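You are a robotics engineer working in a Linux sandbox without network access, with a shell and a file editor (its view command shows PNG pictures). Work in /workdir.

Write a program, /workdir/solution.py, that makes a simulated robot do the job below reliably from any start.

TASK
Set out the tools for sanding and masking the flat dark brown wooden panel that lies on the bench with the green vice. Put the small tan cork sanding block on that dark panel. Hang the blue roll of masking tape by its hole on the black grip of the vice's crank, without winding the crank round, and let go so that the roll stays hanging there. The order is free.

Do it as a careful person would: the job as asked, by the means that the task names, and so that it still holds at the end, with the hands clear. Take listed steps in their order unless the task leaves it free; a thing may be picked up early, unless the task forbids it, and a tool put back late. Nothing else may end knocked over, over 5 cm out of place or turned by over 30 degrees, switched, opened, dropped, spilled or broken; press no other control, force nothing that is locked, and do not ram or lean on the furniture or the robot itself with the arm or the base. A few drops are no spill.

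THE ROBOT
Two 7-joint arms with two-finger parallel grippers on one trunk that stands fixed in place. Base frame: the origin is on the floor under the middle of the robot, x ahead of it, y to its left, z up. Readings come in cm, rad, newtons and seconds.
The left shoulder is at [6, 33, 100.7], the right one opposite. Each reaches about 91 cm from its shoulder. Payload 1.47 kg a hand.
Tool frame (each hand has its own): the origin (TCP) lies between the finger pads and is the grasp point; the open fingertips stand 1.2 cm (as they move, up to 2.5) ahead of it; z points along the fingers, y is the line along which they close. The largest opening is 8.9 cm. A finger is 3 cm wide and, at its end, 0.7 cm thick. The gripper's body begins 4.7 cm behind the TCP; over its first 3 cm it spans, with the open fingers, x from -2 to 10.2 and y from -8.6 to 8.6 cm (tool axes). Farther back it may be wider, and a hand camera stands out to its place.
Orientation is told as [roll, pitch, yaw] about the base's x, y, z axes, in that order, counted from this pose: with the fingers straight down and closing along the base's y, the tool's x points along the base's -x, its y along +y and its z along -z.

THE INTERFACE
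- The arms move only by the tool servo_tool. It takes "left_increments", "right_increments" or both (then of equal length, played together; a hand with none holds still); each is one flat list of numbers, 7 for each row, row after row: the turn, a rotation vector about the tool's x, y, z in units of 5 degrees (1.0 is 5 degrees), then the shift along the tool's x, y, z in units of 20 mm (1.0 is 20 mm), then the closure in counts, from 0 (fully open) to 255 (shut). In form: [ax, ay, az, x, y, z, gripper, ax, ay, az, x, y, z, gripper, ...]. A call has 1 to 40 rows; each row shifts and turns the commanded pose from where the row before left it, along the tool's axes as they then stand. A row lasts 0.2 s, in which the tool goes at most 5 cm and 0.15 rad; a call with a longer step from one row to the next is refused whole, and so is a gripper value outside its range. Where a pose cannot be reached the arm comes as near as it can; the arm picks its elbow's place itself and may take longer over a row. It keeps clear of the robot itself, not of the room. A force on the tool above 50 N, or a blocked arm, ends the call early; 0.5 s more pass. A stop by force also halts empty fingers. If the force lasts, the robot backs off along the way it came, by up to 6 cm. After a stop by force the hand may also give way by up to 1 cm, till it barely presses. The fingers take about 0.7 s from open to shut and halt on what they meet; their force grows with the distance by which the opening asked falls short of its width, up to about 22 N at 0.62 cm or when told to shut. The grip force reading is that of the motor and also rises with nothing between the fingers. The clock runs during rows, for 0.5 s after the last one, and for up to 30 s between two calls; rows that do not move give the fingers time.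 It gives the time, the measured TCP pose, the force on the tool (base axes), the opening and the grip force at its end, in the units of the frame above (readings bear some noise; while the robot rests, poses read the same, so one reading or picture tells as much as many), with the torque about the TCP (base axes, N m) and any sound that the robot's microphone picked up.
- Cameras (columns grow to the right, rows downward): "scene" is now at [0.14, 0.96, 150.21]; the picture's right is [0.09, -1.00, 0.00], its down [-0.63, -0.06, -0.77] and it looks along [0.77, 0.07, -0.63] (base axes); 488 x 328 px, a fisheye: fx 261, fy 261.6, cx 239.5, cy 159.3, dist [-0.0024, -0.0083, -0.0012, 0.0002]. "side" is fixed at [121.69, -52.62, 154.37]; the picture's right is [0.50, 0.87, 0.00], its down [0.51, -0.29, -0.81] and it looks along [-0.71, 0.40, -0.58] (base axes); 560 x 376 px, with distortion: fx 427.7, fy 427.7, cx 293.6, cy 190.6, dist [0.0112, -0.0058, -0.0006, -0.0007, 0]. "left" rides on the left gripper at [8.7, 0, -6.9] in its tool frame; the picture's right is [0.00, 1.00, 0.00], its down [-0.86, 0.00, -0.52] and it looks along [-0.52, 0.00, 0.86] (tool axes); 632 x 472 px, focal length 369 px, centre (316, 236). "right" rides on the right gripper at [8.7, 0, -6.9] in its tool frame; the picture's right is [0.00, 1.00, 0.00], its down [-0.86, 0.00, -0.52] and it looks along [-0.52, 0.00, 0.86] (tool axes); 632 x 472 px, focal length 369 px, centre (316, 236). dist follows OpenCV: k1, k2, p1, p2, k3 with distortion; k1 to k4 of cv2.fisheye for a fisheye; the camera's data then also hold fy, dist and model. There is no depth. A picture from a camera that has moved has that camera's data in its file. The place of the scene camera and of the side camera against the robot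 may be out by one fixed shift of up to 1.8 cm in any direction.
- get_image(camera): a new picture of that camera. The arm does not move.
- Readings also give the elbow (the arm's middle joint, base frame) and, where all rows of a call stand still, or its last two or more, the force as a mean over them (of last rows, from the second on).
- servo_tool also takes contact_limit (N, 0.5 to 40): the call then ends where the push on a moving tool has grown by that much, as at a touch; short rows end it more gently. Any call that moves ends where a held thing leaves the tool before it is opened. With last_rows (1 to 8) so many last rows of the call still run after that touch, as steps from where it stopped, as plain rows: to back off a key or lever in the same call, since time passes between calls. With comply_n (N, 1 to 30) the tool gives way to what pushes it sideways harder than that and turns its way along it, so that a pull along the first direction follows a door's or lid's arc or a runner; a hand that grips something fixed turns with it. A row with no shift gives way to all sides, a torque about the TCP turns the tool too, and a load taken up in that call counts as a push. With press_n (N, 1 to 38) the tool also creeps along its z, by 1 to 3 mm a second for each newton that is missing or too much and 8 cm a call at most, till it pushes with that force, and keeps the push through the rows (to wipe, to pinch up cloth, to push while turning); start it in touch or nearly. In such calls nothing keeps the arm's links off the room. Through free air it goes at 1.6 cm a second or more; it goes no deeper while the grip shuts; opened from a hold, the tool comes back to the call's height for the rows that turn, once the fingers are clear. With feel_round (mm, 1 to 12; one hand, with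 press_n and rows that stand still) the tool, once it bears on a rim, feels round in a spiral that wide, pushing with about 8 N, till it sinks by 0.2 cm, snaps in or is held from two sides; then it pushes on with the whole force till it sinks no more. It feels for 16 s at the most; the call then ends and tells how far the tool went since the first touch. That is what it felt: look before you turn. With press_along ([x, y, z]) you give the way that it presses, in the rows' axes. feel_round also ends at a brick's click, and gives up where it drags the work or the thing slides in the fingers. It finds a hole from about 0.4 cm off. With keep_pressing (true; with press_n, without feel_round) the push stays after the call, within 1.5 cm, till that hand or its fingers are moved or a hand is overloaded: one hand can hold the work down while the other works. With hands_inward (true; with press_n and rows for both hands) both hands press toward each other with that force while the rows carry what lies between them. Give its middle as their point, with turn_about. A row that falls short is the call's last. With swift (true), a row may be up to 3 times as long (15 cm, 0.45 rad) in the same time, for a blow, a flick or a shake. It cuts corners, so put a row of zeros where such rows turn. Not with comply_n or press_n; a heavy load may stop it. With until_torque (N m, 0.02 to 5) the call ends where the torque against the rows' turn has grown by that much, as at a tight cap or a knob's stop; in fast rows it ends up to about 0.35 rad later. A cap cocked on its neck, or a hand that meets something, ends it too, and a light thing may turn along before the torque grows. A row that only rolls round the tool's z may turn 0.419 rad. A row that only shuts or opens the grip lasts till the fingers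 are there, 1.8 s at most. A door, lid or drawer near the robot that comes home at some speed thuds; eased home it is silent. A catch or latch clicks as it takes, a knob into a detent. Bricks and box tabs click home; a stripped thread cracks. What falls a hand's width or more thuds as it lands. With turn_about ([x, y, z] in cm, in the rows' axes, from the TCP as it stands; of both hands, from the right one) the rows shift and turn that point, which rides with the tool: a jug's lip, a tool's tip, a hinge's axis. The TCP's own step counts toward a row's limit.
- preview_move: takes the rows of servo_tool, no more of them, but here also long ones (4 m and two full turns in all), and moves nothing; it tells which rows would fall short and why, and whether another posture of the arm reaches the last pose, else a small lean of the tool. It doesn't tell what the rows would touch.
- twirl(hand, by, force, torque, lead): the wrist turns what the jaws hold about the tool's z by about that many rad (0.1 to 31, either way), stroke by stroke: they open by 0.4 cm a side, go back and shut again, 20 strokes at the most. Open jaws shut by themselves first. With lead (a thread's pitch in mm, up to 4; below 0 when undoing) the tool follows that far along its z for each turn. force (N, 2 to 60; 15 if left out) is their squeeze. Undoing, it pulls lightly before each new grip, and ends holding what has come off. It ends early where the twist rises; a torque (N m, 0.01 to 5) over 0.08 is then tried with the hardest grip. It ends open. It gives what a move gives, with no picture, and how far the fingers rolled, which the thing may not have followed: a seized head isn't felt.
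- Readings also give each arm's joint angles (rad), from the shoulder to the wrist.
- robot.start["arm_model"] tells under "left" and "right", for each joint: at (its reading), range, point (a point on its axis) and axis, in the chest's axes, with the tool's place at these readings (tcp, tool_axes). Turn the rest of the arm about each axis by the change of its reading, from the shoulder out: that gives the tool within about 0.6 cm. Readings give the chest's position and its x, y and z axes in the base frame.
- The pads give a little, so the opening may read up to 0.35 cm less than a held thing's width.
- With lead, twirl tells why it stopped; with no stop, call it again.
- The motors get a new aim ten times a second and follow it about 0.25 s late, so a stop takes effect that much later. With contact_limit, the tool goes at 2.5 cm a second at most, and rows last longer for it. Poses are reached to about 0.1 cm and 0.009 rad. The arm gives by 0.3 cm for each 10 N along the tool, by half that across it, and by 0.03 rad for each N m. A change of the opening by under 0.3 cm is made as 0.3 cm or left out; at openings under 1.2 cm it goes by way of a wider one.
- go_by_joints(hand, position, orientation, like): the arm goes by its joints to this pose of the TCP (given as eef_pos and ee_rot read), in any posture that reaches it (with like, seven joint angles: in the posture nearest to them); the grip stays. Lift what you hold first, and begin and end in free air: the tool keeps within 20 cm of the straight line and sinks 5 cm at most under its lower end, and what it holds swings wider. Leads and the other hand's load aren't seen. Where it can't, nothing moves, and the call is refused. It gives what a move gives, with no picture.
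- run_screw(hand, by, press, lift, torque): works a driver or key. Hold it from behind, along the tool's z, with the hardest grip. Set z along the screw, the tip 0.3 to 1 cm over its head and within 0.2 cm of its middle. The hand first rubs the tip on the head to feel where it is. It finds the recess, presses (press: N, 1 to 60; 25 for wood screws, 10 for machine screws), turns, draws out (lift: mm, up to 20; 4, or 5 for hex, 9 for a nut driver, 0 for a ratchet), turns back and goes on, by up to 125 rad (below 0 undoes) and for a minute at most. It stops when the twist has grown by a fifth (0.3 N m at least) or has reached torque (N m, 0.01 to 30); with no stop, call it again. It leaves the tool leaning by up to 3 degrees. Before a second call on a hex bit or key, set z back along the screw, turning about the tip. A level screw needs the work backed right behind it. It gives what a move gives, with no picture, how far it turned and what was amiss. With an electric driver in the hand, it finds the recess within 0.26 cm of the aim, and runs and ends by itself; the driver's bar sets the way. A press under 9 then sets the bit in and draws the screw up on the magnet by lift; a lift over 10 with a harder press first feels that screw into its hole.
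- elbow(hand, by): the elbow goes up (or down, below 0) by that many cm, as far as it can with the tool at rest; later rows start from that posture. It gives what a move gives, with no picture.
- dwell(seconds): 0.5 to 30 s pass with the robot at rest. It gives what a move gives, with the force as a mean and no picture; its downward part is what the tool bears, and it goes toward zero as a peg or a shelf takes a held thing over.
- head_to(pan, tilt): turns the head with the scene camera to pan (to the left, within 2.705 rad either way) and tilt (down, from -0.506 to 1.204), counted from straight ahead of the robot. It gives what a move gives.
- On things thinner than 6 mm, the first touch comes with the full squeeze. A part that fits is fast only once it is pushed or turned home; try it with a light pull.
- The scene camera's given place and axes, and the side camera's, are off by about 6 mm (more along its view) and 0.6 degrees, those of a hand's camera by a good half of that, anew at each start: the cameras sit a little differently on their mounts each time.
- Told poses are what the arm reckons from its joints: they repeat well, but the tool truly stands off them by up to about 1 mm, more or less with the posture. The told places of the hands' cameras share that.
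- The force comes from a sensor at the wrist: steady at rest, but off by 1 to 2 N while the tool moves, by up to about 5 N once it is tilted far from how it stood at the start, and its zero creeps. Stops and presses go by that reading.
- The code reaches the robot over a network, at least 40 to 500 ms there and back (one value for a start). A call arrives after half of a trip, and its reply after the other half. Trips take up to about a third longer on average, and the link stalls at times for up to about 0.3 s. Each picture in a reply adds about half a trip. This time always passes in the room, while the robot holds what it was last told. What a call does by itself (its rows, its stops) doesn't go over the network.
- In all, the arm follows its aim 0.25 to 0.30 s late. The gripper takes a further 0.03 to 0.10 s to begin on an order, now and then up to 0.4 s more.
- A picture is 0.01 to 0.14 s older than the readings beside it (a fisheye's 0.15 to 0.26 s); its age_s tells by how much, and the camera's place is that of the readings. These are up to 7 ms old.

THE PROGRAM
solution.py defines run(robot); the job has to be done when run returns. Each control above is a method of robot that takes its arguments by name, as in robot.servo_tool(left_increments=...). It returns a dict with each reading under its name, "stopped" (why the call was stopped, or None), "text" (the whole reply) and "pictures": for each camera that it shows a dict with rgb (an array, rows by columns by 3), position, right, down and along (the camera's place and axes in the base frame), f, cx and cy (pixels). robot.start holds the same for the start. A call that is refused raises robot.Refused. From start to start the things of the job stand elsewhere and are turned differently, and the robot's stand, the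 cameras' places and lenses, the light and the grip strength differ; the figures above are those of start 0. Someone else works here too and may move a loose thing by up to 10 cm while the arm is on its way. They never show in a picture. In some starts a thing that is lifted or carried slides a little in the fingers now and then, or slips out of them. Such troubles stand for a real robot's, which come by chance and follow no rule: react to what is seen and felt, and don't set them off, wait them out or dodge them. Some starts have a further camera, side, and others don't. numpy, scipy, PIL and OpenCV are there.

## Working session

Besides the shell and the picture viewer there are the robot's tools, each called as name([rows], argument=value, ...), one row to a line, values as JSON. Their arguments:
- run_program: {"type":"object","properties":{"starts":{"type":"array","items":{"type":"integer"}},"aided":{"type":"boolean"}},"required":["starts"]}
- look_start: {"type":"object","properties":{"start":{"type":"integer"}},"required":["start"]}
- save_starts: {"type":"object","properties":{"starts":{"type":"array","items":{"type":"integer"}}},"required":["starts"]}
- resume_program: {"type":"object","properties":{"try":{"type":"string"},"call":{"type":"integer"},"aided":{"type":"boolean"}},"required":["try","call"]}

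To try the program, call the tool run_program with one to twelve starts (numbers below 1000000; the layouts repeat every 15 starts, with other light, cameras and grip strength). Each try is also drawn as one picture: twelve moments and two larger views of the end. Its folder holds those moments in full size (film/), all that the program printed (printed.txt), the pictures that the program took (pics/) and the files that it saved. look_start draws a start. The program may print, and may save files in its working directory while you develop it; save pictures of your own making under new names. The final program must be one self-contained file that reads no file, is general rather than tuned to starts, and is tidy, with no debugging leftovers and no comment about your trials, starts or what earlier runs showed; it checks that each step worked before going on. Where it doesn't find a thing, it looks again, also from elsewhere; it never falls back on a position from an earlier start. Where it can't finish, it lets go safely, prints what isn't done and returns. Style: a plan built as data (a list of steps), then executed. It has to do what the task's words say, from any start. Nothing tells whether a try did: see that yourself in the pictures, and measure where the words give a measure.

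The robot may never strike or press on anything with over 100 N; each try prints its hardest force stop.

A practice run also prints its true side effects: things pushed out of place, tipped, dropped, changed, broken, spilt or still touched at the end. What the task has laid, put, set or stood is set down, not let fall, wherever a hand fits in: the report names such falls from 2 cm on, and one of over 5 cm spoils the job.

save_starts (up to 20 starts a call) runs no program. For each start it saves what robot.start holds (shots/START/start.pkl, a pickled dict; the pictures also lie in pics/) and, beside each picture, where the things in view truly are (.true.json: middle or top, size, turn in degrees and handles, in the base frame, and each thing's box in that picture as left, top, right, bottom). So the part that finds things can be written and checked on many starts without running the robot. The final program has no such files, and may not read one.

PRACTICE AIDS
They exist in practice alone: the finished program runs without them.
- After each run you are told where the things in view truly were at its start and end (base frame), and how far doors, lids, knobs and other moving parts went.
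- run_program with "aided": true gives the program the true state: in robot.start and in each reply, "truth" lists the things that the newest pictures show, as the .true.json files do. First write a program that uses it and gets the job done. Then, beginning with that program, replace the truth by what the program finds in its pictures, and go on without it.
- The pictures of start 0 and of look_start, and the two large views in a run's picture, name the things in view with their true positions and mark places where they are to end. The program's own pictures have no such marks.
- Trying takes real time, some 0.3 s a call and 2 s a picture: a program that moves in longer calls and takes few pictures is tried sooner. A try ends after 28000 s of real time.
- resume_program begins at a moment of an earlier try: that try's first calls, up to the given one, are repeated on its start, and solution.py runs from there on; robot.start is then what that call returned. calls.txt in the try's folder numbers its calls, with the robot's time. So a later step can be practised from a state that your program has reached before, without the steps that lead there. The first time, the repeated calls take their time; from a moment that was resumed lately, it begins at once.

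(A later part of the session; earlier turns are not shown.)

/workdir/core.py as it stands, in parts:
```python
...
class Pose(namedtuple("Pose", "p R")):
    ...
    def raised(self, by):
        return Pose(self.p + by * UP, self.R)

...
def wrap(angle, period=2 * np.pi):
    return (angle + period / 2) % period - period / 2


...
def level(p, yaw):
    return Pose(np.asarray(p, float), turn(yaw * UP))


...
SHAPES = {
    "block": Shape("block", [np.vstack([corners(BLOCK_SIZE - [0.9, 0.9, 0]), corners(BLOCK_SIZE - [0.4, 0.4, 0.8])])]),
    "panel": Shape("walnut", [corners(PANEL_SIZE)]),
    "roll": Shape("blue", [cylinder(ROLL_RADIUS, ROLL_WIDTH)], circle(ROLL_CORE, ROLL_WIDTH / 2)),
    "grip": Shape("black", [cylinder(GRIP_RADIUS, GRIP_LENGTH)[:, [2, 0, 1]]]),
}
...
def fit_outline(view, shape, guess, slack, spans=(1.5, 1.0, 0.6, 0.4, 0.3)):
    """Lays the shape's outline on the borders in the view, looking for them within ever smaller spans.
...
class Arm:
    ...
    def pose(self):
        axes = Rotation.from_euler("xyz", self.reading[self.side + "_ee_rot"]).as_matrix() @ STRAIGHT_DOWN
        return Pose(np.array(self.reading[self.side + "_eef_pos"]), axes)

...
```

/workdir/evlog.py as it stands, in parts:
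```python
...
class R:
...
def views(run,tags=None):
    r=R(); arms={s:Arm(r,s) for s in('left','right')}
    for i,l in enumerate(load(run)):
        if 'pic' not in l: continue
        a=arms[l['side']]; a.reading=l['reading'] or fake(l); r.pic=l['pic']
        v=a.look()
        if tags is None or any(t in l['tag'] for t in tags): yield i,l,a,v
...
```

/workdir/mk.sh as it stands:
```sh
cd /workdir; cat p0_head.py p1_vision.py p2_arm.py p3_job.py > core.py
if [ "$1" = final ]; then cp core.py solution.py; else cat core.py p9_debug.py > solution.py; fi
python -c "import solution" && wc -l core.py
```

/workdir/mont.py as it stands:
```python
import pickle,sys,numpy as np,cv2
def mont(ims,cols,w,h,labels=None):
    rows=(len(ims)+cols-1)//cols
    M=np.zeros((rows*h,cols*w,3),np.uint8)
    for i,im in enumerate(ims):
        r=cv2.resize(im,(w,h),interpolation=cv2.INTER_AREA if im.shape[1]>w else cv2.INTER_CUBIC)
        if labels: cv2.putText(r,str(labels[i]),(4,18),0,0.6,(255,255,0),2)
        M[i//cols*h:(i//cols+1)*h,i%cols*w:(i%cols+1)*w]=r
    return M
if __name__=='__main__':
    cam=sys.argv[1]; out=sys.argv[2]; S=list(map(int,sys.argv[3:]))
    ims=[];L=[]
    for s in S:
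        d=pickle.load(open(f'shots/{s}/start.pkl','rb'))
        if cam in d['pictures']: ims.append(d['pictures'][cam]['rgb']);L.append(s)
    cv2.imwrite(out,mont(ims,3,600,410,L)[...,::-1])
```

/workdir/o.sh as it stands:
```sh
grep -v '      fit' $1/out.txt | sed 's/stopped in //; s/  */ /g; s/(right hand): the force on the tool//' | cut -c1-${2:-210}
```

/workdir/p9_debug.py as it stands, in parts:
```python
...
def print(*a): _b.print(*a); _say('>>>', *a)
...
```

```bash
cd /workdir && sh o.sh runs/022_start194 200 | head -80; ls runs/022_start194 runs/022_start194/pics | head -80
```

```text
== make_room 0.3
 move t=1.7 r p=[ 37.58 -45.13 121.99] yl=[3.14 0. ] q=[-1.04 -0.39 0.46 1.63 0.18 1.86 2.58] F=[0.1, -0.2, 0.0] w=8.87 err [-0.05 0. -0.01] top 122.0
 move t=4.0 l p=[ 38.55 -6.39 122.02] yl=[3.14 0. ] q=[ 0.81 0.34 0.12 0.85 -0.04 1.96 -2.24] F=[-0.2, 0.0, -0.2] w=8.87 err [-0.09 0.01 0.02] top 122.0
 swing True t=7.4 l p=[ 36.65 51.84 127.99] yl=[0.55 0.3 ] q=[-0.55 -0.43 -0.01 1.63 0. 1.65 0. ] F=[-0.1, -0.2, 0.3] w=8.87 
== measure_grip 0.3
 swing True t=11.2 r p=[ 57.85 -14.5 129.21] yl=[0.34 0.8 ] q=[ 0.31 -0.23 0.03 1.72 0. 0.85 0. ] F=[1.2, 0.6, -1.1] w=8.87 
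 look 0 [('cork', [53.3, -65.6, 89.7], -35.0, 0), ('waln', [33.8, -84.7, 88.9], -153.0, 0), ('mask', [44.2, -47.9, 89.2], 69.0, 0)]
 survey [] {}
 swing True t=14.1 r p=[ 36.93 -17.53 122.24] yl=[-0.44 0.85] q=[ 0.14 -0.82 0.47 2.2 -0.38 1.22 1.05] F=[0.7, 0.1, -0.2] w=8.87 
 look 1 [('cork', [53.3, -65.6, 89.7], -35.0, 0), ('waln', [33.8, -84.7, 88.9], -153.0, 0), ('mask', [44.2, -47.9, 89.2], 69.0, 0)]
 swing True t=16.7 r p=[ 44.55 -16.16 114.08] yl=[-0.79 0.9 ] q=[-0.7 -0.97 1.04 2.14 0.04 1.1 1.07] F=[0.8, 0.0, -0.2] w=8.87 
 look 2 [('cork', [53.3, -65.6, 89.7], -35.0, 0), ('waln', [33.8, -84.7, 88.9], -153.0, 0), ('mask', [44.2, -47.9, 89.2], 69.0, 0)]
== locate panel 1.5
 move t=19.0 r p=[ 44.49 -16.18 119.05] yl=[-0.79 0.9 ] q=[-0.72 -0.93 0.98 2. 0. 1.19 1.02] F=[0.8, 0.5, 0.1] w=8.87 err [-0.06 -0.02 0.05] top 119.0
 swing True t=21.1 r p=[ 57.96 -14.55 129.2 ] yl=[0.35 0.8 ] q=[ 0.33 -0.22 0.01 1.71 0.01 0.85 -0.01] F=[1.4, 0.0, -1.0] w=8.87 
 look 3 [('cork', [53.3, -65.6, 89.7], -35.0, 0), ('waln', [33.8, -84.7, 88.9], -153.0, 0), ('mask', [44.2, -47.9, 89.2], 69.0, 0)]
 survey [] {'grip': (([ 48.12, -19.81, 100. ]), -46)}
 swing True t=24.2 r p=[ 60.42 -41.52 129.13] yl=[-0.16 0.8 ] q=[-0.15 -0.23 -0. 1.72 -0.01 0.85 0.01] F=[1.0, 0.4, -0.4] w=8.87 
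 look 4 [('cork', [53.3, -65.6, 89.7], -35.0, 0), ('waln', [33.8, -84.7, 88.9], -153.0, 0), ('mask', [44.2, -47.9, 89.2], 69.0, 0)]
 survey ['roll'] {'grip': (([ 48.12, -19.81, 100. ]), -46), 'roll': (([ 44.6 , -47.92, 89.25]), 0)}
 swing True t=27.1 r p=[ 49.68 -66.64 129.14] yl=[-0.66 0.8 ] q=[-0.63 -0.22 -0.02 1.71 -0.01 0.86 0. ] F=[0.7, 0.2, 0.1] w=8.87 
 look 5 [('cork', [53.3, -65.6, 89.7], -35.0, 0), ('waln', [33.8, -84.7, 88.9], -153.0, 0), ('mask', [44.2, -47.9, 89.2], 69.0, 0)]
 survey ['panel', 'block', 'roll'] {'grip': (([ 48.12, -19.81, 100. ]), -46), 'roll': (([ 44.44, -48.1 , 89.25]), 0), 'panel': (([ 33.95, -84.66, 88.9 ]), 27), 'block': (([ 53.4 , -65.66, 89.7 ]), 55)
 swing True t=29.9 r p=[ 30.56 -78.16 119.05] yl=[-1.08 0.65] q=[-0.67 -0.35 -0.33 2.01 -0.2 0.82 0.14] F=[0.4, -0.2, 0.3] w=8.87 
 look 6 [('cork', [53.3, -65.6, 89.7], -35.0, 0), ('waln', [33.8, -84.7, 88.9], -153.0, 0), ('mask', [44.2, -47.9, 89.2], 69.0, 0)]
 survey ['panel', 'block'] {'grip': (([ 48.12, -19.81, 100. ]), -46), 'roll': (([ 44.44, -48.1 , 89.25]), 0), 'panel': (([ 33.92, -84.75, 88.9 ]), 27), 'block': (([ 53.3 , -65.65, 89.7 ]), 55)}
== locate block 2.8
 swing True t=32.7 r p=[ 47.25 -61.53 119.08] yl=[-0.6 0.65] q=[-0.1 -0.41 -0.4 2.04 -0.27 0.84 0.19] F=[1.0, 0.1, 0.1] w=8.87 
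 look 7 [('cork', [53.3, -65.6, 89.7], -35.0, 0), ('waln', [33.8, -84.7, 88.9], -153.0, 0), ('mask', [44.2, -47.9, 89.2], 69.0, 0)]
 survey ['panel', 'block', 'roll'] {'grip': (([ 48.12, -19.81, 100. ]), -46), 'roll': (([ 44.21, -48. , 89.25]), 0), 'panel': (([ 33.85, -84.67, 88.9 ]), 27), 'block': (([ 53.42, -65.61, 89.7 ]), 55)}
== choose_arm block 2.9
== pick_up block 3.0
 grasp right 0.0 [ 53.42 -65.61 90.53] [0.96 0. ] 8.88 [0. 0. 0.83]
 grip 8.88 8.87
 move t=40.8 r p=[ 53.29 -65.58 100.58] yl=[ 0.96 -0. ] q=[-0.04 0.43 -0.72 1.47 0.28 1.35 -1.74] F=[0.1, -0.1, 0.4] w=8.87 err [-0.13 0.03 0.05] top 118.9
 look 9 [('cork', [53.3, -65.6, 89.7], -35.0, 0), ('waln', [33.8, -84.7, 88.9], -153.0, 0), ('mask', [44.2, -47.9, 89.2], 69.0, 0)]
 move t=42.7 r p=[ 53.35 -65.72 94.3 ] yl=[ 0.97 -0. ] q=[-0.02 0.47 -0.73 1.61 0.33 1.19 -1.78] F=[0.0, 0.1, 0.4] w=8.87 err [ 0.03 -0.06 -0.03] top 94.3
 look 10 [('cork', [53.3, -65.6, 89.7], -35.0, 0), ('waln', [33.8, -84.7, 88.9], -153.0, 0), ('mask', [44.2, -47.9, 89.2], 69.0, 0)]
 move t=44.2 r p=[ 53.33 -65.56 94.06] yl=[0.97 0.01] q=[-0.02 0.46 -0.72 1.63 0.33 1.17 -1.78] F=[0.4, -0.4, 0.0] w=8.87 err [-0.01 0.08 0.03] top 94.0
 move t=46.4 r p=[ 53.28 -65.67 90.5 ] yl=[ 0.96 -0. ] q=[-0.03 0.5 -0.7 1.68 0.35 1.1 -1.79] F=[0.6, -0.4, 0.3] w=8.87 err [-0.06 -0.03 -0.03] top 90.5
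 grip 0 6.21
 move t=49.8 r p=[ 53.36 -65.68 93.02] yl=[ 0.96 -0. ] q=[-0.02 0.48 -0.71 1.64 0.33 1.15 -1.77] F=[0.3, 0.1, -1.1] w=6.21 err [ 0.07 -0.01 -0.02] top 93.0
 look 11 [('cork', [53.4, -65.7, 92.2], -35.0, 0), ('waln', [33.8, -84.7, 88.9], -153.0, 0), ('mask', [44.2, -47.9, 89.2], 69.0, 0)]
 hold [-0.03 0.02 0.9 ] tilt -0.01
== lay_on_panel 3.4
 move t=53.6 r p=[ 45.77 -73.14 95.16] yl=[0.16 0. ] q=[-0.06 0.48 -0.91 1.64 0.4 1.21 -1.21] F=[0.1, 0.1, -0.5] w=6.21 err [-0.02 -0.06 -0.09] top 95.3
FAULT drop block [ 45.75 -73.1 94.35]
 grip 8.88 8.87
 grip 0 0.0
>>> While trying to put the cork block on the dark panel: FAULT drop
 grip 0 0.0
 move t=58.9 r p=[ 45.77 -73.11 103.18] yl=[0.16 0. ] q=[-0.07 0.45 -0.95 1.46 0.36 1.42 -1.18] F=[0.6, 0.0, -0.4] w=0.0 err [-0.05 0.03 -0.26] top 103.4
== locate panel 3.5
 move t=61.5 r p=[ 44.79 -72.06 119. ] yl=[0.16 0. ] q=[-0.41 0.57 -0.85 0.71 0.46 1.99 -1.13] F=[0.0, -0.5, 0.2] w=0.0 err [ 0.08 -0.02 0. ] top 119.0
 swing True t=63.9 r p=[ 30.36 -78.18 119.01] yl=[-1.08 0.66] q=[-1.04 -0.33 -0.03 2.02 -0.02 0.81 0.01] F=[0.6, -0.2, 0.4] w=0.0 
 grip 8.88 8.87
 look 12 [('cork', [48.1, -71.3, 90.6], -101.0, 9), ('waln', [33.8, -84.7, 88.9], -153.0, 0), ('mask', [44.2, -47.9, 89.2], 69.0, 0)]
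 survey ['panel', 'block'] {'grip': (([ 48.12, -19.81, 100. ]), -46), 'roll': (([ 44.21, -48. , 89.25]), 0), 'panel': (([ 33.92, -84.76, 88.9 ]), 27), 'block': (([ 48.38, -71.43, 89.7 ]), -9)}
== locate block 3.7
 swing True t=67.7 r p=[ 42.96 -66.55 118.98] yl=[-0.73 0.65] q=[-0.2 -0.42 -0.43 2.05 -0.29 0.84 0.21] F=[0.7, 0.4, -0.1] w=8.87 
 look 13 [('cork', [48.1, -71.3, 90.6], -101.0, 9), ('waln', [33.8, -84.7, 88.9], -153.0, 0), ('mask', [44.2, -47.9, 89.2], 69.0, 0)]
 survey ['panel', 'block', 'roll'] {'grip': (([ 48.12, -19.81, 100. ]), -46), 'roll': (([ 44.12, -48.1 , 89.25]), 0), 'panel': (([ 34.09, -84.55, 88.9 ]), 27), 'block': (([ 48.29, -71.28, 89.7 ]), -11
== choose_arm block 3.8
== pick_up block 3.9
 grasp right 3.6 [ 51.24 -71.86 90.53] [-0.47 0. ] 8.88 [-3. 0. 0.83]
 grip 8.88 8.87
 move t=72.4 r p=[ 51.15 -71.88 100.49] yl=[-0.47 -0. ] q=[-0.29 0.48 -0.58 1.36 0.26 1.38 -0.39] F=[0.2, -0.6, -0.3] w=8.87 err [-0.09 -0.02 -0.04] top 119.0
 look 15 [('cork', [48.1, -71.3, 90.6], -101.0, 9), ('waln', [33.8, -84.7, 88.9], -153.0, 0), ('mask', [44.2, -47.9, 89.2], 69.0, 0)]
 move t=74.4 r p=[ 50.94 -71.95 94.34] yl=[-0.46 0. ] q=[-0.28 0.5 -0.56 1.52 0.28 1.2 -0.43] F=[0.1, -0.3, 0.4] w=8.87 err [-0.01 0.06 0.02] top 94.3
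 look 16 [('cork', [48.1, -71.3, 90.6], -101.0, 9), ('waln', [33.8, -84.7, 88.9], -153.0, 0), ('mask', [44.2, -47.9, 89.2], 69.0, 0)]
>>> While trying to put the cork block on the dark panel: the block is no longer there
 move t=76.6 r p=[ 50.99 -72.01 102.27] yl=[-0.46 0. ] q=[-0.3 0.47 -0.56 1.32 0.25 1.41 -0.4 ] F=[0.0, -0.2, 0.2] w=8.87 err [ 0.05 -0.06 -0.07] top 102.3
== locate panel 4.3
 move t=79.3 r p=[ 47.58 -69.01 119.05] yl=[-0.46 0. ] q=[-0.45 0.51 -0.55 0.73 0.28 1.95 -0.37] F=[0.1, -0.1, 0.0] w=8.87 err [-0.01 0.05 0.05] top 119.0
 swing True t=81.9 r p=[ 30.56 -78.1 118.99] yl=[-1.07 0.65] q=[-1.03 -0.33 -0.03 2.01 -0.02 0.81 0.01] F=[0.5, 0.4, 0.4] w=8.87 
 look 17 [('cork', [48.1, -71.3, 90.6], -101.0, 9), ('waln', [33.8, -84.7, 88.9], -153.0, 0), ('mask', [44.2, -47.9, 89.2], 69.0, 0)]
 survey ['panel', 'block'] {'grip': (([ 48.12, -19.81, 100. ]), -46), 'roll': (([ 44.12, -48.1 , 89.25]), 0), 'panel': (([ 33.92, -84.73, 88.9 ]), 27), 'block': (([ 48.41, -71.43, 89.7 ]), -9)}
== locate block 4.4
 swing True t=84.1 r p=[ 43.02 -66.47 118.98] yl=[-0.74 0.65] q=[-0.2 -0.42 -0.42 2.05 -0.3 0.85 0.21] F=[0.6, 0.0, 0.4] w=8.87 
 look 18 [('cork', [48.1, -71.3, 90.6], -101.0, 9), ('waln', [33.8, -84.7, 88.9], -153.0, 0), ('mask', [44.2, -47.9, 89.2], 69.0, 0)]
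runs/022_start194:
calls.txt
film
film.png
log.pkl
out.txt
pics
printed.txt
solution.py

runs/022_start194/pics:
000_left.json
000_left.png
000_right.json
000_right.png
000_scene.json
000_scene.png
000_side.json
000_side.png
006_right.json
006_right.png
009_right.json
009_right.png
011_right.json
011_right.png
015_right.json
015_right.png
017_right.json
017_right.png
020_right.json
020_right.png
022_right.json
022_right.png
025_right.json
025_right.png
029_right.json
029_right.png
031_right.json
031_right.png
037_right.json
037_right.png
049_right.json
049_right.png
051_right.json
051_right.png
055_right.json
055_right.png
057_right.json
057_right.png
062_right.json
062_right.png
064_right.json
064_right.png
068_right.json
068_right.png
071_right.json
071_right.png
076_right.json
076_right.png
078_right.json
078_right.png
082_right.json
082_right.png
084_right.json
084_right.png
089_right.json
089_right.png
091_right.json
091_right.png
095_right.json
095_right.png
097_right.json
097_right.png
102_right.json
102_right.png
105_right.json
105_right.png
108_right.json
108_right.png
110_right.json
```

```bash
cd /workdir && python showlog.py 022_start194:13,15,16 022_start208:13,15,16; grep -n "FAULT\|>>>" runs/022_start208/out.txt | head; grep -A3 "look 1[356] " runs/022_start194/out.txt | cut -c1-200 | head -30;  grep -A3 "look 1[0-9] " runs/022_start208/out.txt | cut -c1-160 | head -50
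```

```text
81:FAULT drop block [ 88.2  -15.12  94.36]
84:>>> While trying to put the cork block on the dark panel: FAULT drop
122:>>> While trying to put the cork block on the dark panel: the block is no longer there
165:FAULT drop block [ 86.4  -17.34  95.26]
168:>>> While trying to put the cork block on the dark panel: FAULT drop
203:>>> While trying to put the cork block on the dark panel: the block is no longer there
235:>>> While trying to put the cork block on the dark panel: the block is no longer there
356:>>> While trying to put the cork block on the dark panel: the block is no longer there
471:>>> While trying to put the cork block on the dark panel: the block is no longer there
587:>>> While trying to put the cork block on the dark panel: the block is no longer there
    look 13 [('cork', [48.1, -71.3, 90.6], -101.0, 9), ('waln', [33.8, -84.7, 88.9], -153.0, 0), ('mask', [44.2, -47.9, 89.2], 69.0, 0)]
      fit walnut [ 34.09 -84.55  88.9 ] 27 sup 0.81 seen 0.82
      fit block [ 48.29 -71.28  89.7 ] -11 sup 0.89 seen 1.00
      fit blue [ 44.12 -48.1   89.25] 0 sup 1.00 seen 0.48
--
    look 15 [('cork', [48.1, -71.3, 90.6], -101.0, 9), ('waln', [33.8, -84.7, 88.9], -153.0, 0), ('mask', [44.2, -47.9, 89.2], 69.0, 0)]
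      fit block [ 48.01 -71.47  89.7 ] -10 sup 0.56 seen 1.00
      fit block [ 48.   -71.47  89.7 ] -190 sup 0.56 seen 1.00
      fit block [ 51.35 -72.11  89.7 ] -190 sup 0.26 seen 1.00
--
    look 16 [('cork', [48.1, -71.3, 90.6], -101.0, 9), ('waln', [33.8, -84.7, 88.9], -153.0, 0), ('mask', [44.2, -47.9, 89.2], 69.0, 0)]
      fit block [ 47.98 -71.5   89.7 ] -10 sup 0.56 seen 1.00
      fit block [ 47.99 -71.5   89.7 ] -190 sup 0.56 seen 1.00
      fit block [ 45.69 -70.92  89.7 ] -187 sup 0.36 seen 0.97
    look 10 [('cork', [90.0, -7.5, 92.3], -86.0, 0), ('waln', [84.3, -30.4, 88.9], 74.0, 0), ('mask', [67.0, -1.1, 89.2], 4.0, 0)]
      fit block [90.   -7.42 92.29] 4 sup 1.00 seen 0.46
      fit block [90.   -7.43 92.29] 4 sup 1.00 seen 0.46
  hold [ 0.52 -0.02  2.34] tilt 0.8
--
    look 11 [('cork', [87.1, -12.5, 90.5], -84.0, 17), ('waln', [84.3, -30.4, 88.9], 74.0, 0), ('mask', [67.0, -1.1, 89.2], 4.0, 0)]
      fit walnut [ 84.41 -30.56  88.9 ] 74 sup 1.00 seen 1.00
      fit block [ 87.26 -12.53  89.7 ] 6 sup 0.93 seen 1.00
      fit blue [67.4  -1.55 89.25] 0 sup 0.98 seen 0.36
--
    look 12 [('cork', [87.1, -12.5, 90.5], -84.0, 17), ('waln', [84.3, -30.4, 88.9], 74.0, 0), ('mask', [67.0, -1.1, 89.2], 4.0, 0)]
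      fit walnut [ 84.37 -30.38  88.9 ] 73 sup 0.95 seen 0.78
      fit block [ 87.28 -12.83  89.7 ] 8 sup 0.64 seen 1.00
      fit block [ 87.31 -12.8   89.7 ] 9 sup 0.62 seen 1.00
--
    look 14 [('cork', [87.1, -12.5, 90.5], -84.0, 17), ('waln', [84.3, -30.4, 88.9], 74.0, 0), ('mask', [67.0, -1.1, 89.2], 4.0, 0)]
      fit block [ 87.42 -12.62  89.7 ] 10 sup 0.61 seen 0.86
      fit block [ 87.43 -12.62  89.7 ] 10 sup 0.63 seen 0.86
      fit block [ 91.51 -11.84  89.7 ] 12 sup 0.21 seen 1.00
--
    look 15 [('cork', [87.1, -12.5, 90.5], -84.0, 17), ('waln', [84.3, -30.4, 88.9], 74.0, 0), ('mask', [67.0, -1.1, 89.2], 4.0, 0)]
      fit block [ 87.43 -12.57  89.7 ] 10 sup 0.73 seen 0.67
      fit block [ 87.43 -12.57  89.7 ] 10 sup 0.73 seen 0.67
      fit block [ 91.65 -11.72  89.7 ] 11 sup 0.22 seen 1.00
--
    look 16 [('cork', [87.1, -12.5, 90.5], -84.0, 17), ('waln', [84.3, -30.4, 88.9], 74.0, 0), ('mask', [67.0, -1.1, 89.2], 4.0, 0)]
      fit walnut [ 84.38 -30.52  88.9 ] 74 sup 1.00 seen 1.00
      fit block [ 87.24 -12.52  89.7 ] 6 sup 0.93 seen 1.00
      fit blue [67.36 -1.53 89.25] 0 sup 1.00 seen 0.36
--
    look 17 [('cork', [87.1, -12.5, 90.5], -84.0, 17), ('waln', [84.3, -30.4, 88.9], 74.0, 0), ('mask', [67.0, -1.1, 89.2], 4.0, 0)]
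      fit walnut [ 84.37 -30.49  88.9 ] 73 sup 0.96 seen 0.78
      fit block [ 87.27 -12.85  89.7 ] 8 sup 0.65 seen 1.00
      fit block [ 87.31 -12.83  89.7 ] 9 sup 0.62 seen 1.00
--
    look 19 [('cork', [87.1, -12.5, 90.5], -84.0, 17), ('waln', [84.3, -30.4, 88.9], 74.0, 0), ('mask', [67.0, -1.1, 89.2], 4.0, 0)]
      fit block [ 87.42 -12.65  89.7 ] 9 sup 0.62 seen 0.88
      fit block [ 87.42 -12.62  89.7 ] 10 sup 0.57 seen 0.88
      fit block [ 91.5  -11.82  89.7 ] 13 sup 0.19 seen 1.00
```

View /workdir/v/a.png

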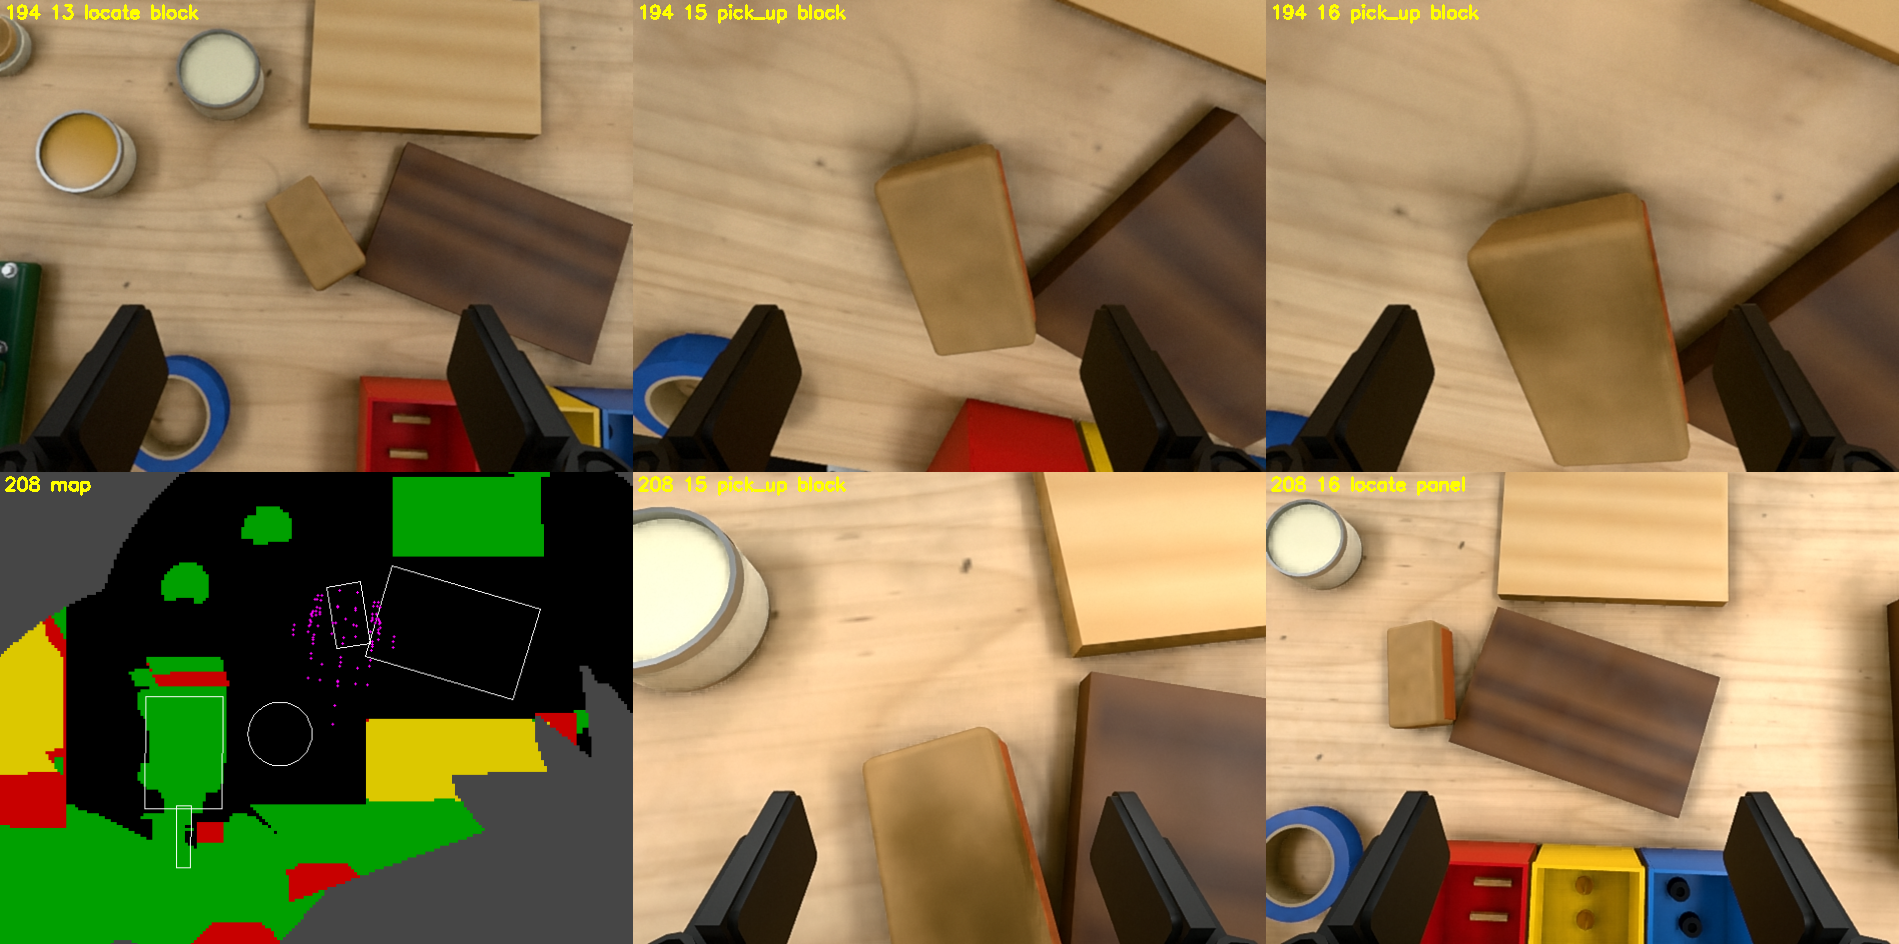

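```bash
cd /workdir && cat > evprop.py <<'EOF'
import sys,numpy as np
from evlog import *
for run in sys.argv[1:]:
    for i,l,a,v in views(run,('locate','pick_up','check_on')):
        t=l['truth'].get('cork sanding block')
        if not t or a.opening<7: continue
        if t['tilt']<3: continue
        c=np.array(t['centre'])
        g=level([c[0]+.3,c[1]-.3,89.7],np.radians(t['yaw']+90+3))
        f=fit_outline(v,SHAPES['block'],g,[2,2,0,0,0,.2])
        if f.seen<0.45: continue
        s=f'{run[5:]} {i} {l["tag"][3:12]:10s} tilt {t["tilt"]} flat {f.pose.p-c} sup {f.support:.2f} |'
        for sl,sp in (([1,1,.4,.2,.2,.2],(1.5,1,.6,.4,.3)),([1,1,.15,.15,.15,.2],(1.5,1,.6,.4,.3))):
            p=fit_outline(v,SHAPES['block'],f.pose.raised(.9),sl,sp)
            s+=f' {p.pose.p-c} yaw {np.degrees(wrap(p.pose.yaw-np.radians(t["yaw"]+90),np.pi)):.0f} tilt {np.degrees(np.arccos(p.pose.R[2,2])):.0f} sup {p.support:.2f} |'
        print(s)
EOF
sh mk.sh; python evprop.py runs/022_start* | awk '{k=$1" "$3" "$4" "$6; if(c[k]++<3)print}' | cut -c1-220
```

```text
1212 core.py
022_start185 23 locate pa  tilt 22 flat [-0.19 -0.   -1.1 ] sup 0.92 | [-0.25 -0.4  -0.02] yaw 2 tilt 3 sup 1.00 | [-0.21 -0.34 -0.16] yaw 2 tilt 4 sup 0.97 |
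022_start185 24 locate bl  tilt 22 flat [-0.1  -0.59 -1.1 ] sup 0.47 | [-0.25 -0.2   0.2 ] yaw -0 tilt 17 sup 1.00 | [-0.26 -0.15 -0.14] yaw 1 tilt 17 sup 0.89 |
022_start185 26 pick_up b  tilt 22 flat [ 0.1  -0.07 -1.1 ] sup 0.47 | [-0.02  0.02  0.29] yaw -0 tilt 1 sup 0.89 | [-0.07 -0.02 -0.09] yaw 1 tilt 16 sup 0.93 |
022_start185 27 pick_up b  tilt 22 flat [ 0.16 -0.08 -1.1 ] sup 0.46 | [ 0.04 -0.07  0.39] yaw -0 tilt 5 sup 0.86 | [ 0.04 -0.   -0.08] yaw 0 tilt 1 sup 0.90 |
022_start194 12 locate pa  tilt 9 flat [ 0.27 -0.12 -0.9 ] sup 0.87 | [-0.14 -0.25  0.04] yaw 1 tilt 5 sup 1.00 | [-0.13 -0.25  0.  ] yaw 1 tilt 4 sup 1.00 |
022_start194 13 locate bl  tilt 9 flat [ 0.15  0.02 -0.9 ] sup 0.88 | [ 0.04 -0.03  0.12] yaw -0 tilt 12 sup 1.00 | [ 0.04 -0.04  0.03] yaw -0 tilt 12 sup 1.00 |
022_start194 15 pick_up b  tilt 9 flat [-0.09 -0.17 -0.9 ] sup 0.56 | [ 0.23 -0.15  0.27] yaw -1 tilt 5 sup 0.99 | [ 0.17 -0.09  0.09] yaw -1 tilt 6 sup 0.97 |
022_start194 16 pick_up b  tilt 9 flat [-0.12 -0.2  -0.9 ] sup 0.56 | [ 0.22 -0.2   0.14] yaw -1 tilt 6 sup 0.99 | [ 0.19 -0.16  0.07] yaw -1 tilt 6 sup 0.99 |
022_start194 17 locate pa  tilt 9 flat [ 0.32 -0.12 -0.9 ] sup 0.87 | [-0.15 -0.26  0.05] yaw 1 tilt 5 sup 0.96 | [-0.13 -0.26  0.01] yaw 1 tilt 4 sup 0.96 |
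022_start194 18 locate bl  tilt 9 flat [ 0.1   0.01 -0.9 ] sup 0.78 | [0.09 0.05 0.13] yaw 1 tilt 9 sup 1.00 | [ 0.04 -0.03  0.05] yaw -0 tilt 13 sup 1.00 |
022_start194 20 pick_up b  tilt 9 flat [-0.05 -0.21 -0.9 ] sup 0.56 | [ 0.27 -0.17  0.32] yaw -1 tilt 5 sup 0.99 | [ 0.21 -0.11  0.1 ] yaw -1 tilt 6 sup 0.97 |
022_start194 22 locate pa  tilt 9 flat [ 0.3  -0.16 -0.9 ] sup 0.87 | [-0.18 -0.27  0.05] yaw 1 tilt 5 sup 1.00 | [-0.16 -0.27  0.01] yaw 1 tilt 4 sup 1.00 |
022_start194 23 locate bl  tilt 9 flat [ 0.06 -0.02 -0.9 ] sup 0.79 | [0.07 0.05 0.13] yaw 0 tilt 9 sup 1.00 | [ 0.04 -0.04  0.05] yaw -0 tilt 13 sup 1.00 |
022_start194 51 locate ro  tilt 9 flat [ 0.27 -0.32 -0.9 ] sup 0.83 | [0.08 0.3  0.27] yaw 1 tilt 7 sup 0.99 | [0.12 0.13 0.05] yaw 2 tilt 5 sup 0.90 |
022_start194 56 locate ro  tilt 9 flat [ 0.23 -0.41 -0.9 ] sup 0.78 | [0.04 0.25 0.25] yaw 1 tilt 6 sup 0.89 | [0.08 0.14 0.06] yaw 2 tilt 3 sup 0.96 |
022_start194 64 check_on_  tilt 9 flat [ 0.06  0.01 -0.9 ] sup 0.81 | [ 0.02 -0.05  0.18] yaw -0 tilt 12 sup 0.99 | [ 0.03 -0.05  0.05] yaw -0 tilt 12 sup 0.99 |
022_start194 65 check_on_  tilt 9 flat [ 0.04 -0.06 -0.9 ] sup 0.71 | [ 0.01 -0.04  0.21] yaw -0 tilt 13 sup 0.99 | [ 0.02 -0.06  0.05] yaw 0 tilt 13 sup 0.99 |
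022_start194 100  pick_up   tilt 9 flat [-0.14 -0.22 -0.9 ] sup 0.56 | [ 0.21 -0.22  0.14] yaw -1 tilt 6 sup 0.99 | [ 0.19 -0.19  0.07] yaw -1 tilt 6 sup 0.99 |
022_start194 101  locate p  tilt 9 flat [ 0.26 -0.13 -0.9 ] sup 0.89 | [-0.17 -0.27  0.04] yaw 1 tilt 5 sup 0.98 | [-0.15 -0.27  0.01] yaw 1 tilt 4 sup 0.98 |
022_start194 102  locate b  tilt 9 flat [ 0.05  0.   -0.9 ] sup 0.81 | [0.07 0.04 0.12] yaw 0 tilt 9 sup 1.00 | [ 0.03 -0.05  0.04] yaw 0 tilt 13 sup 1.00 |
022_start194 104  pick_up   tilt 9 flat [-0.08 -0.21 -0.9 ] sup 0.56 | [ 0.24 -0.17  0.3 ] yaw -1 tilt 5 sup 0.99 | [ 0.18 -0.12  0.1 ] yaw -1 tilt 6 sup 0.97 |
022_start194 105  pick_up   tilt 9 flat [-0.14 -0.23 -0.9 ] sup 0.54 | [ 0.21 -0.23  0.15] yaw -1 tilt 6 sup 0.99 | [ 0.18 -0.19  0.07] yaw -1 tilt 6 sup 0.99 |
022_start194 106  locate p  tilt 9 flat [ 0.24 -0.15 -0.9 ] sup 0.89 | [-0.16 -0.29  0.03] yaw 1 tilt 5 sup 1.00 | [-0.14 -0.29  0.  ] yaw 1 tilt 4 sup 1.00 |
022_start194 107  locate b  tilt 9 flat [ 0.08 -0.04 -0.9 ] sup 0.76 | [ 0.02 -0.03  0.17] yaw -0 tilt 13 sup 1.00 | [ 0.03 -0.05  0.05] yaw -0 tilt 13 sup 0.99 |
022_start208 11 locate pa  tilt 17 flat [ 0.18 -0.03 -0.8 ] sup 0.93 | [ 0.14 -0.49  0.21] yaw 2 tilt 5 sup 0.99 | [ 0.13 -0.48  0.13] yaw 2 tilt 3 sup 1.00 |
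022_start208 12 locate bl  tilt 17 flat [ 0.22 -0.35 -0.8 ] sup 0.62 | [ 0.06 -0.16  0.41] yaw 3 tilt 2 sup 0.74 | [ 0.11 -0.18  0.15] yaw 3 tilt 1 sup 0.72 |
022_start208 14 pick_up b  tilt 17 flat [ 0.33 -0.14 -0.8 ] sup 0.65 | [ 0.12 -0.    0.39] yaw 2 tilt 18 sup 1.00 | [0.15 0.01 0.16] yaw 2 tilt 15 sup 0.95 |
022_start208 15 pick_up b  tilt 17 flat [ 0.33 -0.07 -0.8 ] sup 0.73 | [0.1  0.   0.37] yaw 1 tilt 1 sup 0.98 | [ 0.16 -0.02  0.16] yaw 2 tilt 2 sup 0.98 |
022_start208 16 locate pa  tilt 17 flat [ 0.13 -0.03 -0.8 ] sup 0.92 | [ 0.08 -0.51  0.27] yaw 2 tilt 6 sup 0.99 | [ 0.08 -0.45  0.13] yaw 2 tilt 3 sup 1.00 |
022_start208 17 locate bl  tilt 17 flat [ 0.21 -0.35 -0.8 ] sup 0.62 | [ 0.07 -0.22  0.4 ] yaw 1 tilt 16 sup 1.00 | [ 0.1  -0.21  0.17] yaw 1 tilt 14 sup 1.00 |
022_start208 19 pick_up b  tilt 17 flat [ 0.32 -0.15 -0.8 ] sup 0.62 | [ 0.1  -0.02  0.4 ] yaw 2 tilt 18 sup 0.98 | [0.13 0.01 0.17] yaw 2 tilt 16 sup 0.98 |
022_start208 22 locate pa  tilt 20 flat [ 0.07 -0.07 -1.  ] sup 0.92 | [-0.05 -0.45  0.08] yaw 0 tilt 3 sup 0.99 | [-0.04 -0.4  -0.07] yaw -0 tilt 1 sup 0.97 |
022_start208 23 locate bl  tilt 20 flat [ 0.21 -0.41 -1.  ] sup 0.56 | [ 0.01 -0.35  0.27] yaw 0 tilt 21 sup 0.93 | [ 0.05 -0.33 -0.04] yaw 2 tilt 17 sup 0.83 |
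022_start208 25 pick_up b  tilt 20 flat [ 0.15 -0.21 -1.  ] sup 0.50 | [ 0.   -0.14  0.21] yaw 0 tilt 20 sup 1.00 | [-0.02 -0.11  0.01] yaw 0 tilt 17 sup 0.99 |
022_start208 26 locate pa  tilt 20 flat [ 0.02 -0.12 -1.  ] sup 0.92 | [-0.08 -0.53  0.04] yaw -0 tilt 5 sup 0.99 | [-0.08 -0.49 -0.07] yaw -0 tilt 1 sup 0.99 |
022_start208 27 locate bl  tilt 20 flat [ 0.15 -0.19 -1.  ] sup 0.47 | [-0.03 -0.18  0.24] yaw 0 tilt 20 sup 0.93 | [ 0.01 -0.19 -0.05] yaw 1 tilt 17 sup 0.83 |
022_start208 29 pick_up b  tilt 20 flat [ 0.25 -0.44 -1.  ] sup 0.61 | [ 0.09 -0.2   0.16] yaw 1 tilt 17 sup 1.00 | [ 0.11 -0.27 -0.06] yaw 2 tilt 13 sup 1.00 |
022_start208 30 locate pa  tilt 20 flat [ 0.04 -0.12 -1.  ] sup 0.89 | [-0.09 -0.52  0.1 ] yaw -0 tilt 2 sup 0.99 | [-0.08 -0.46 -0.05] yaw -0 tilt 1 sup 0.97 |
022_start208 31 locate bl  tilt 20 flat [ 0.12 -0.19 -1.  ] sup 0.47 | [-0.01 -0.27  0.28] yaw 1 tilt 20 sup 0.93 | [ 0.02 -0.25 -0.04] yaw 1 tilt 17 sup 0.82 |
022_start208 41 pick_up b  tilt 20 flat [ 0.11 -0.15 -1.  ] sup 0.50 | [ 0.01 -0.09  0.22] yaw 0 tilt 20 sup 1.00 | [-0.02 -0.06  0.01] yaw 0 tilt 17 sup 1.00 |
022_start208 70 locate ro  tilt 20 flat [ 0.44 -0.37 -1.  ] sup 0.60 | [-0.05 -0.09  0.03] yaw 2 tilt 10 sup 0.79 | [-0.02 -0.12 -0.08] yaw 2 tilt 7 sup 0.78 |
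022_start208 75 locate ro  tilt 20 flat [ 0.53 -0.38 -1.  ] sup 0.56 | [ 0.01 -0.11  0.02] yaw 2 tilt 9 sup 0.72 | [ 0.07 -0.13 -0.08] yaw 2 tilt 8 sup 0.74 |
022_start208 79 locate ro  tilt 20 flat [ 0.5  -0.37 -1.  ] sup 0.56 | [ 0.01 -0.14  0.05] yaw 2 tilt 11 sup 0.69 | [ 0.07 -0.16 -0.08] yaw 3 tilt 8 sup 0.68 |
022_start208 87 check_on_  tilt 20 flat [ 0.2  -0.28 -1.  ] sup 0.60 | [-0.05 -0.16  0.25] yaw 0 tilt 21 sup 0.92 | [-0.03 -0.16 -0.05] yaw 1 tilt 17 sup 0.82 |
022_start208 89 check_on_  tilt 20 flat [ 0.52 -0.11 -1.  ] sup 0.54 | [-0.02 -0.25  0.16] yaw -1 tilt 16 sup 0.99 | [ 0.07 -0.29 -0.06] yaw -0 tilt 15 sup 0.94 |
022_start208 90 check_on_  tilt 20 flat [ 0.36 -0.12 -1.  ] sup 0.83 | [ 0.01 -0.54 -0.14] yaw 0 tilt 15 sup 0.94 | [-0.   -0.55 -0.11] yaw 1 tilt 13 sup 0.96 |
022_start208 100  check_on  tilt 20 flat [-0.17 -0.6  -1.  ] sup 0.60 | [-0.07 -0.2   0.26] yaw -0 tilt 22 sup 0.92 | [-0.04 -0.16 -0.05] yaw 0 tilt 18 sup 0.93 |
022_start208 101  locate p  tilt 20 flat [ 0.05 -0.13 -1.  ] sup 0.92 | [-0.07 -0.53  0.07] yaw 0 tilt 4 sup 0.99 | [-0.06 -0.48 -0.07] yaw 0 tilt 1 sup 0.99 |
022_start208 102  locate b  tilt 20 flat [ 0.15 -0.27 -1.  ] sup 0.50 | [-0.02 -0.3   0.27] yaw 1 tilt 21 sup 0.93 | [ 0.03 -0.26 -0.04] yaw 2 tilt 17 sup 0.81 |
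022_start208 104  locate b  tilt 20 flat [ 0.49 -0.13 -1.  ] sup 0.50 | [-0.   -0.28  0.14] yaw -0 tilt 17 sup 0.99 | [ 0.09 -0.28 -0.06] yaw -1 tilt 15 sup 0.97 |
022_start208 105  locate b  tilt 20 flat [ 0.17 -0.31 -1.  ] sup 0.60 | [-0.06 -0.19  0.27] yaw 1 tilt 20 sup 0.92 | [-0.01 -0.18 -0.04] yaw 2 tilt 16 sup 0.83 |
022_start208 107  pick_up   tilt 20 flat [ 0.27 -0.37 -1.  ] sup 0.61 | [ 0.02 -0.16  0.25] yaw 1 tilt 17 sup 1.00 | [ 0.08 -0.22 -0.05] yaw 2 tilt 14 sup 0.94 |
022_start208 108  locate p  tilt 20 flat [ 0.03 -0.12 -1.  ] sup 0.89 | [-0.09 -0.53  0.13] yaw -0 tilt 4 sup 0.96 | [-0.08 -0.46 -0.05] yaw -0 tilt 1 sup 0.96 |
022_start208 115  pick_up   tilt 20 flat [ 0.17 -0.18 -1.  ] sup 0.47 | [ 0.   -0.08  0.22] yaw 0 tilt 19 sup 1.00 | [-0.02 -0.08  0.01] yaw 0 tilt 16 sup 1.00 |
022_start208 116  locate p  tilt 20 flat [ 0.05 -0.06 -1.  ] sup 0.92 | [-0.08 -0.45  0.08] yaw -0 tilt 4 sup 0.97 | [-0.07 -0.4  -0.07] yaw -0 tilt 1 sup 0.97 |
022_start208 123  pick_up   tilt 20 flat [ 0.13 -0.19 -1.  ] sup 0.47 | [-0.01 -0.1   0.24] yaw 0 tilt 19 sup 1.00 | [-0.02 -0.08  0.01] yaw 0 tilt 16 sup 0.99 |
```

```bash
cd /workdir && cat > evprop.py <<'EOF'
import sys,numpy as np
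from evlog import *
R=[]
V=((0.9,[1,1,.4,.2,.2,.2]),(0.0,[1,1,.6,.2,.2,.2]),(0.5,[1,1,.5,.25,.2,.2]),(0.9,[1,1,.3,.3,.2,.2]))
for run in sys.argv[1:]:
    for i,l,a,v in views(run,('locate','pick_up','check_on')):
        t=l['truth'].get('cork sanding block')
        if not t or a.opening<7: continue
        if t['tilt']<3: continue
        c=np.array(t['centre'])
        for z in (89.7,91.5):
            g=level([c[0]+.3,c[1]-.3,z],np.radians(t['yaw']+90+3))
            f=fit_outline(v,SHAPES['block'],g,[2,2,0,0,0,.2])
            if f.seen<0.45: continue
            r=[z,f.support]
            for up,sl in V:
                p=fit_outline(v,SHAPES['block'],f.pose.raised(up),sl)
                r+=[p.support,np.linalg.norm((p.pose.p-c)[:2]),p.pose.p[2]-c[2]]
            R.append(r)
R=np.array(R)
for z in (89.7,91.5):
    S=R[R[:,0]==z]; print(z,len(S),'flat',np.percentile(S[:,1],[0,10,50]))
    for k,vv in enumerate(V):
        print('  ',vv,'sup',np.percentile(S[:,2+3*k],[0,5,20,50]),'xy',np.percentile(S[:,3+3*k],[50,95,100]),'z',np.percentile(S[:,4+3*k],[0,5,50,95,100]))
EOF
python evprop.py runs/022_start*
```

```text
89.7 184 flat [0.4  0.49 0.6 ]
   (0.9, [1, 1, 0.4, 0.2, 0.2, 0.2]) sup [0.69 0.92 0.93 0.99] xy [0.29 0.53 0.58] z [-0.22 -0.18  0.17  0.33  0.41]
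   (0.0, [1, 1, 0.6, 0.2, 0.2, 0.2]) sup [0.62 0.9  0.93 0.97] xy [0.25 0.43 0.46] z [-0.78 -0.74 -0.09  0.24  0.35]
   (0.5, [1, 1, 0.5, 0.25, 0.2, 0.2]) sup [0.69 0.92 0.93 0.99] xy [0.25 0.46 0.52] z [-0.48 -0.41  0.03  0.27  0.39]
   (0.9, [1, 1, 0.3, 0.3, 0.2, 0.2]) sup [0.71 0.9  0.94 0.99] xy [0.27 0.52 0.57] z [-0.15 -0.13  0.08  0.26  0.3 ]
91.5 184 flat [0.56 0.64 0.85]
   (0.9, [1, 1, 0.4, 0.2, 0.2, 0.2]) sup [0.69 0.85 0.9  0.94] xy [0.65 1.44 1.5 ] z [0.59 0.77 1.52 1.8  2.04]
   (0.0, [1, 1, 0.6, 0.2, 0.2, 0.2]) sup [0.74 0.9  0.96 0.98] xy [0.42 0.89 0.96] z [0.24 0.29 0.94 1.26 1.5 ]
   (0.5, [1, 1, 0.5, 0.25, 0.2, 0.2]) sup [0.86 0.89 0.93 0.97] xy [0.48 1.15 1.22] z [0.33 0.37 1.17 1.5  1.78]
   (0.9, [1, 1, 0.3, 0.3, 0.2, 0.2]) sup [0.63 0.72 0.8  0.94] xy [0.87 1.55 1.61] z [1.09 1.37 1.63 1.76 1.99]
```

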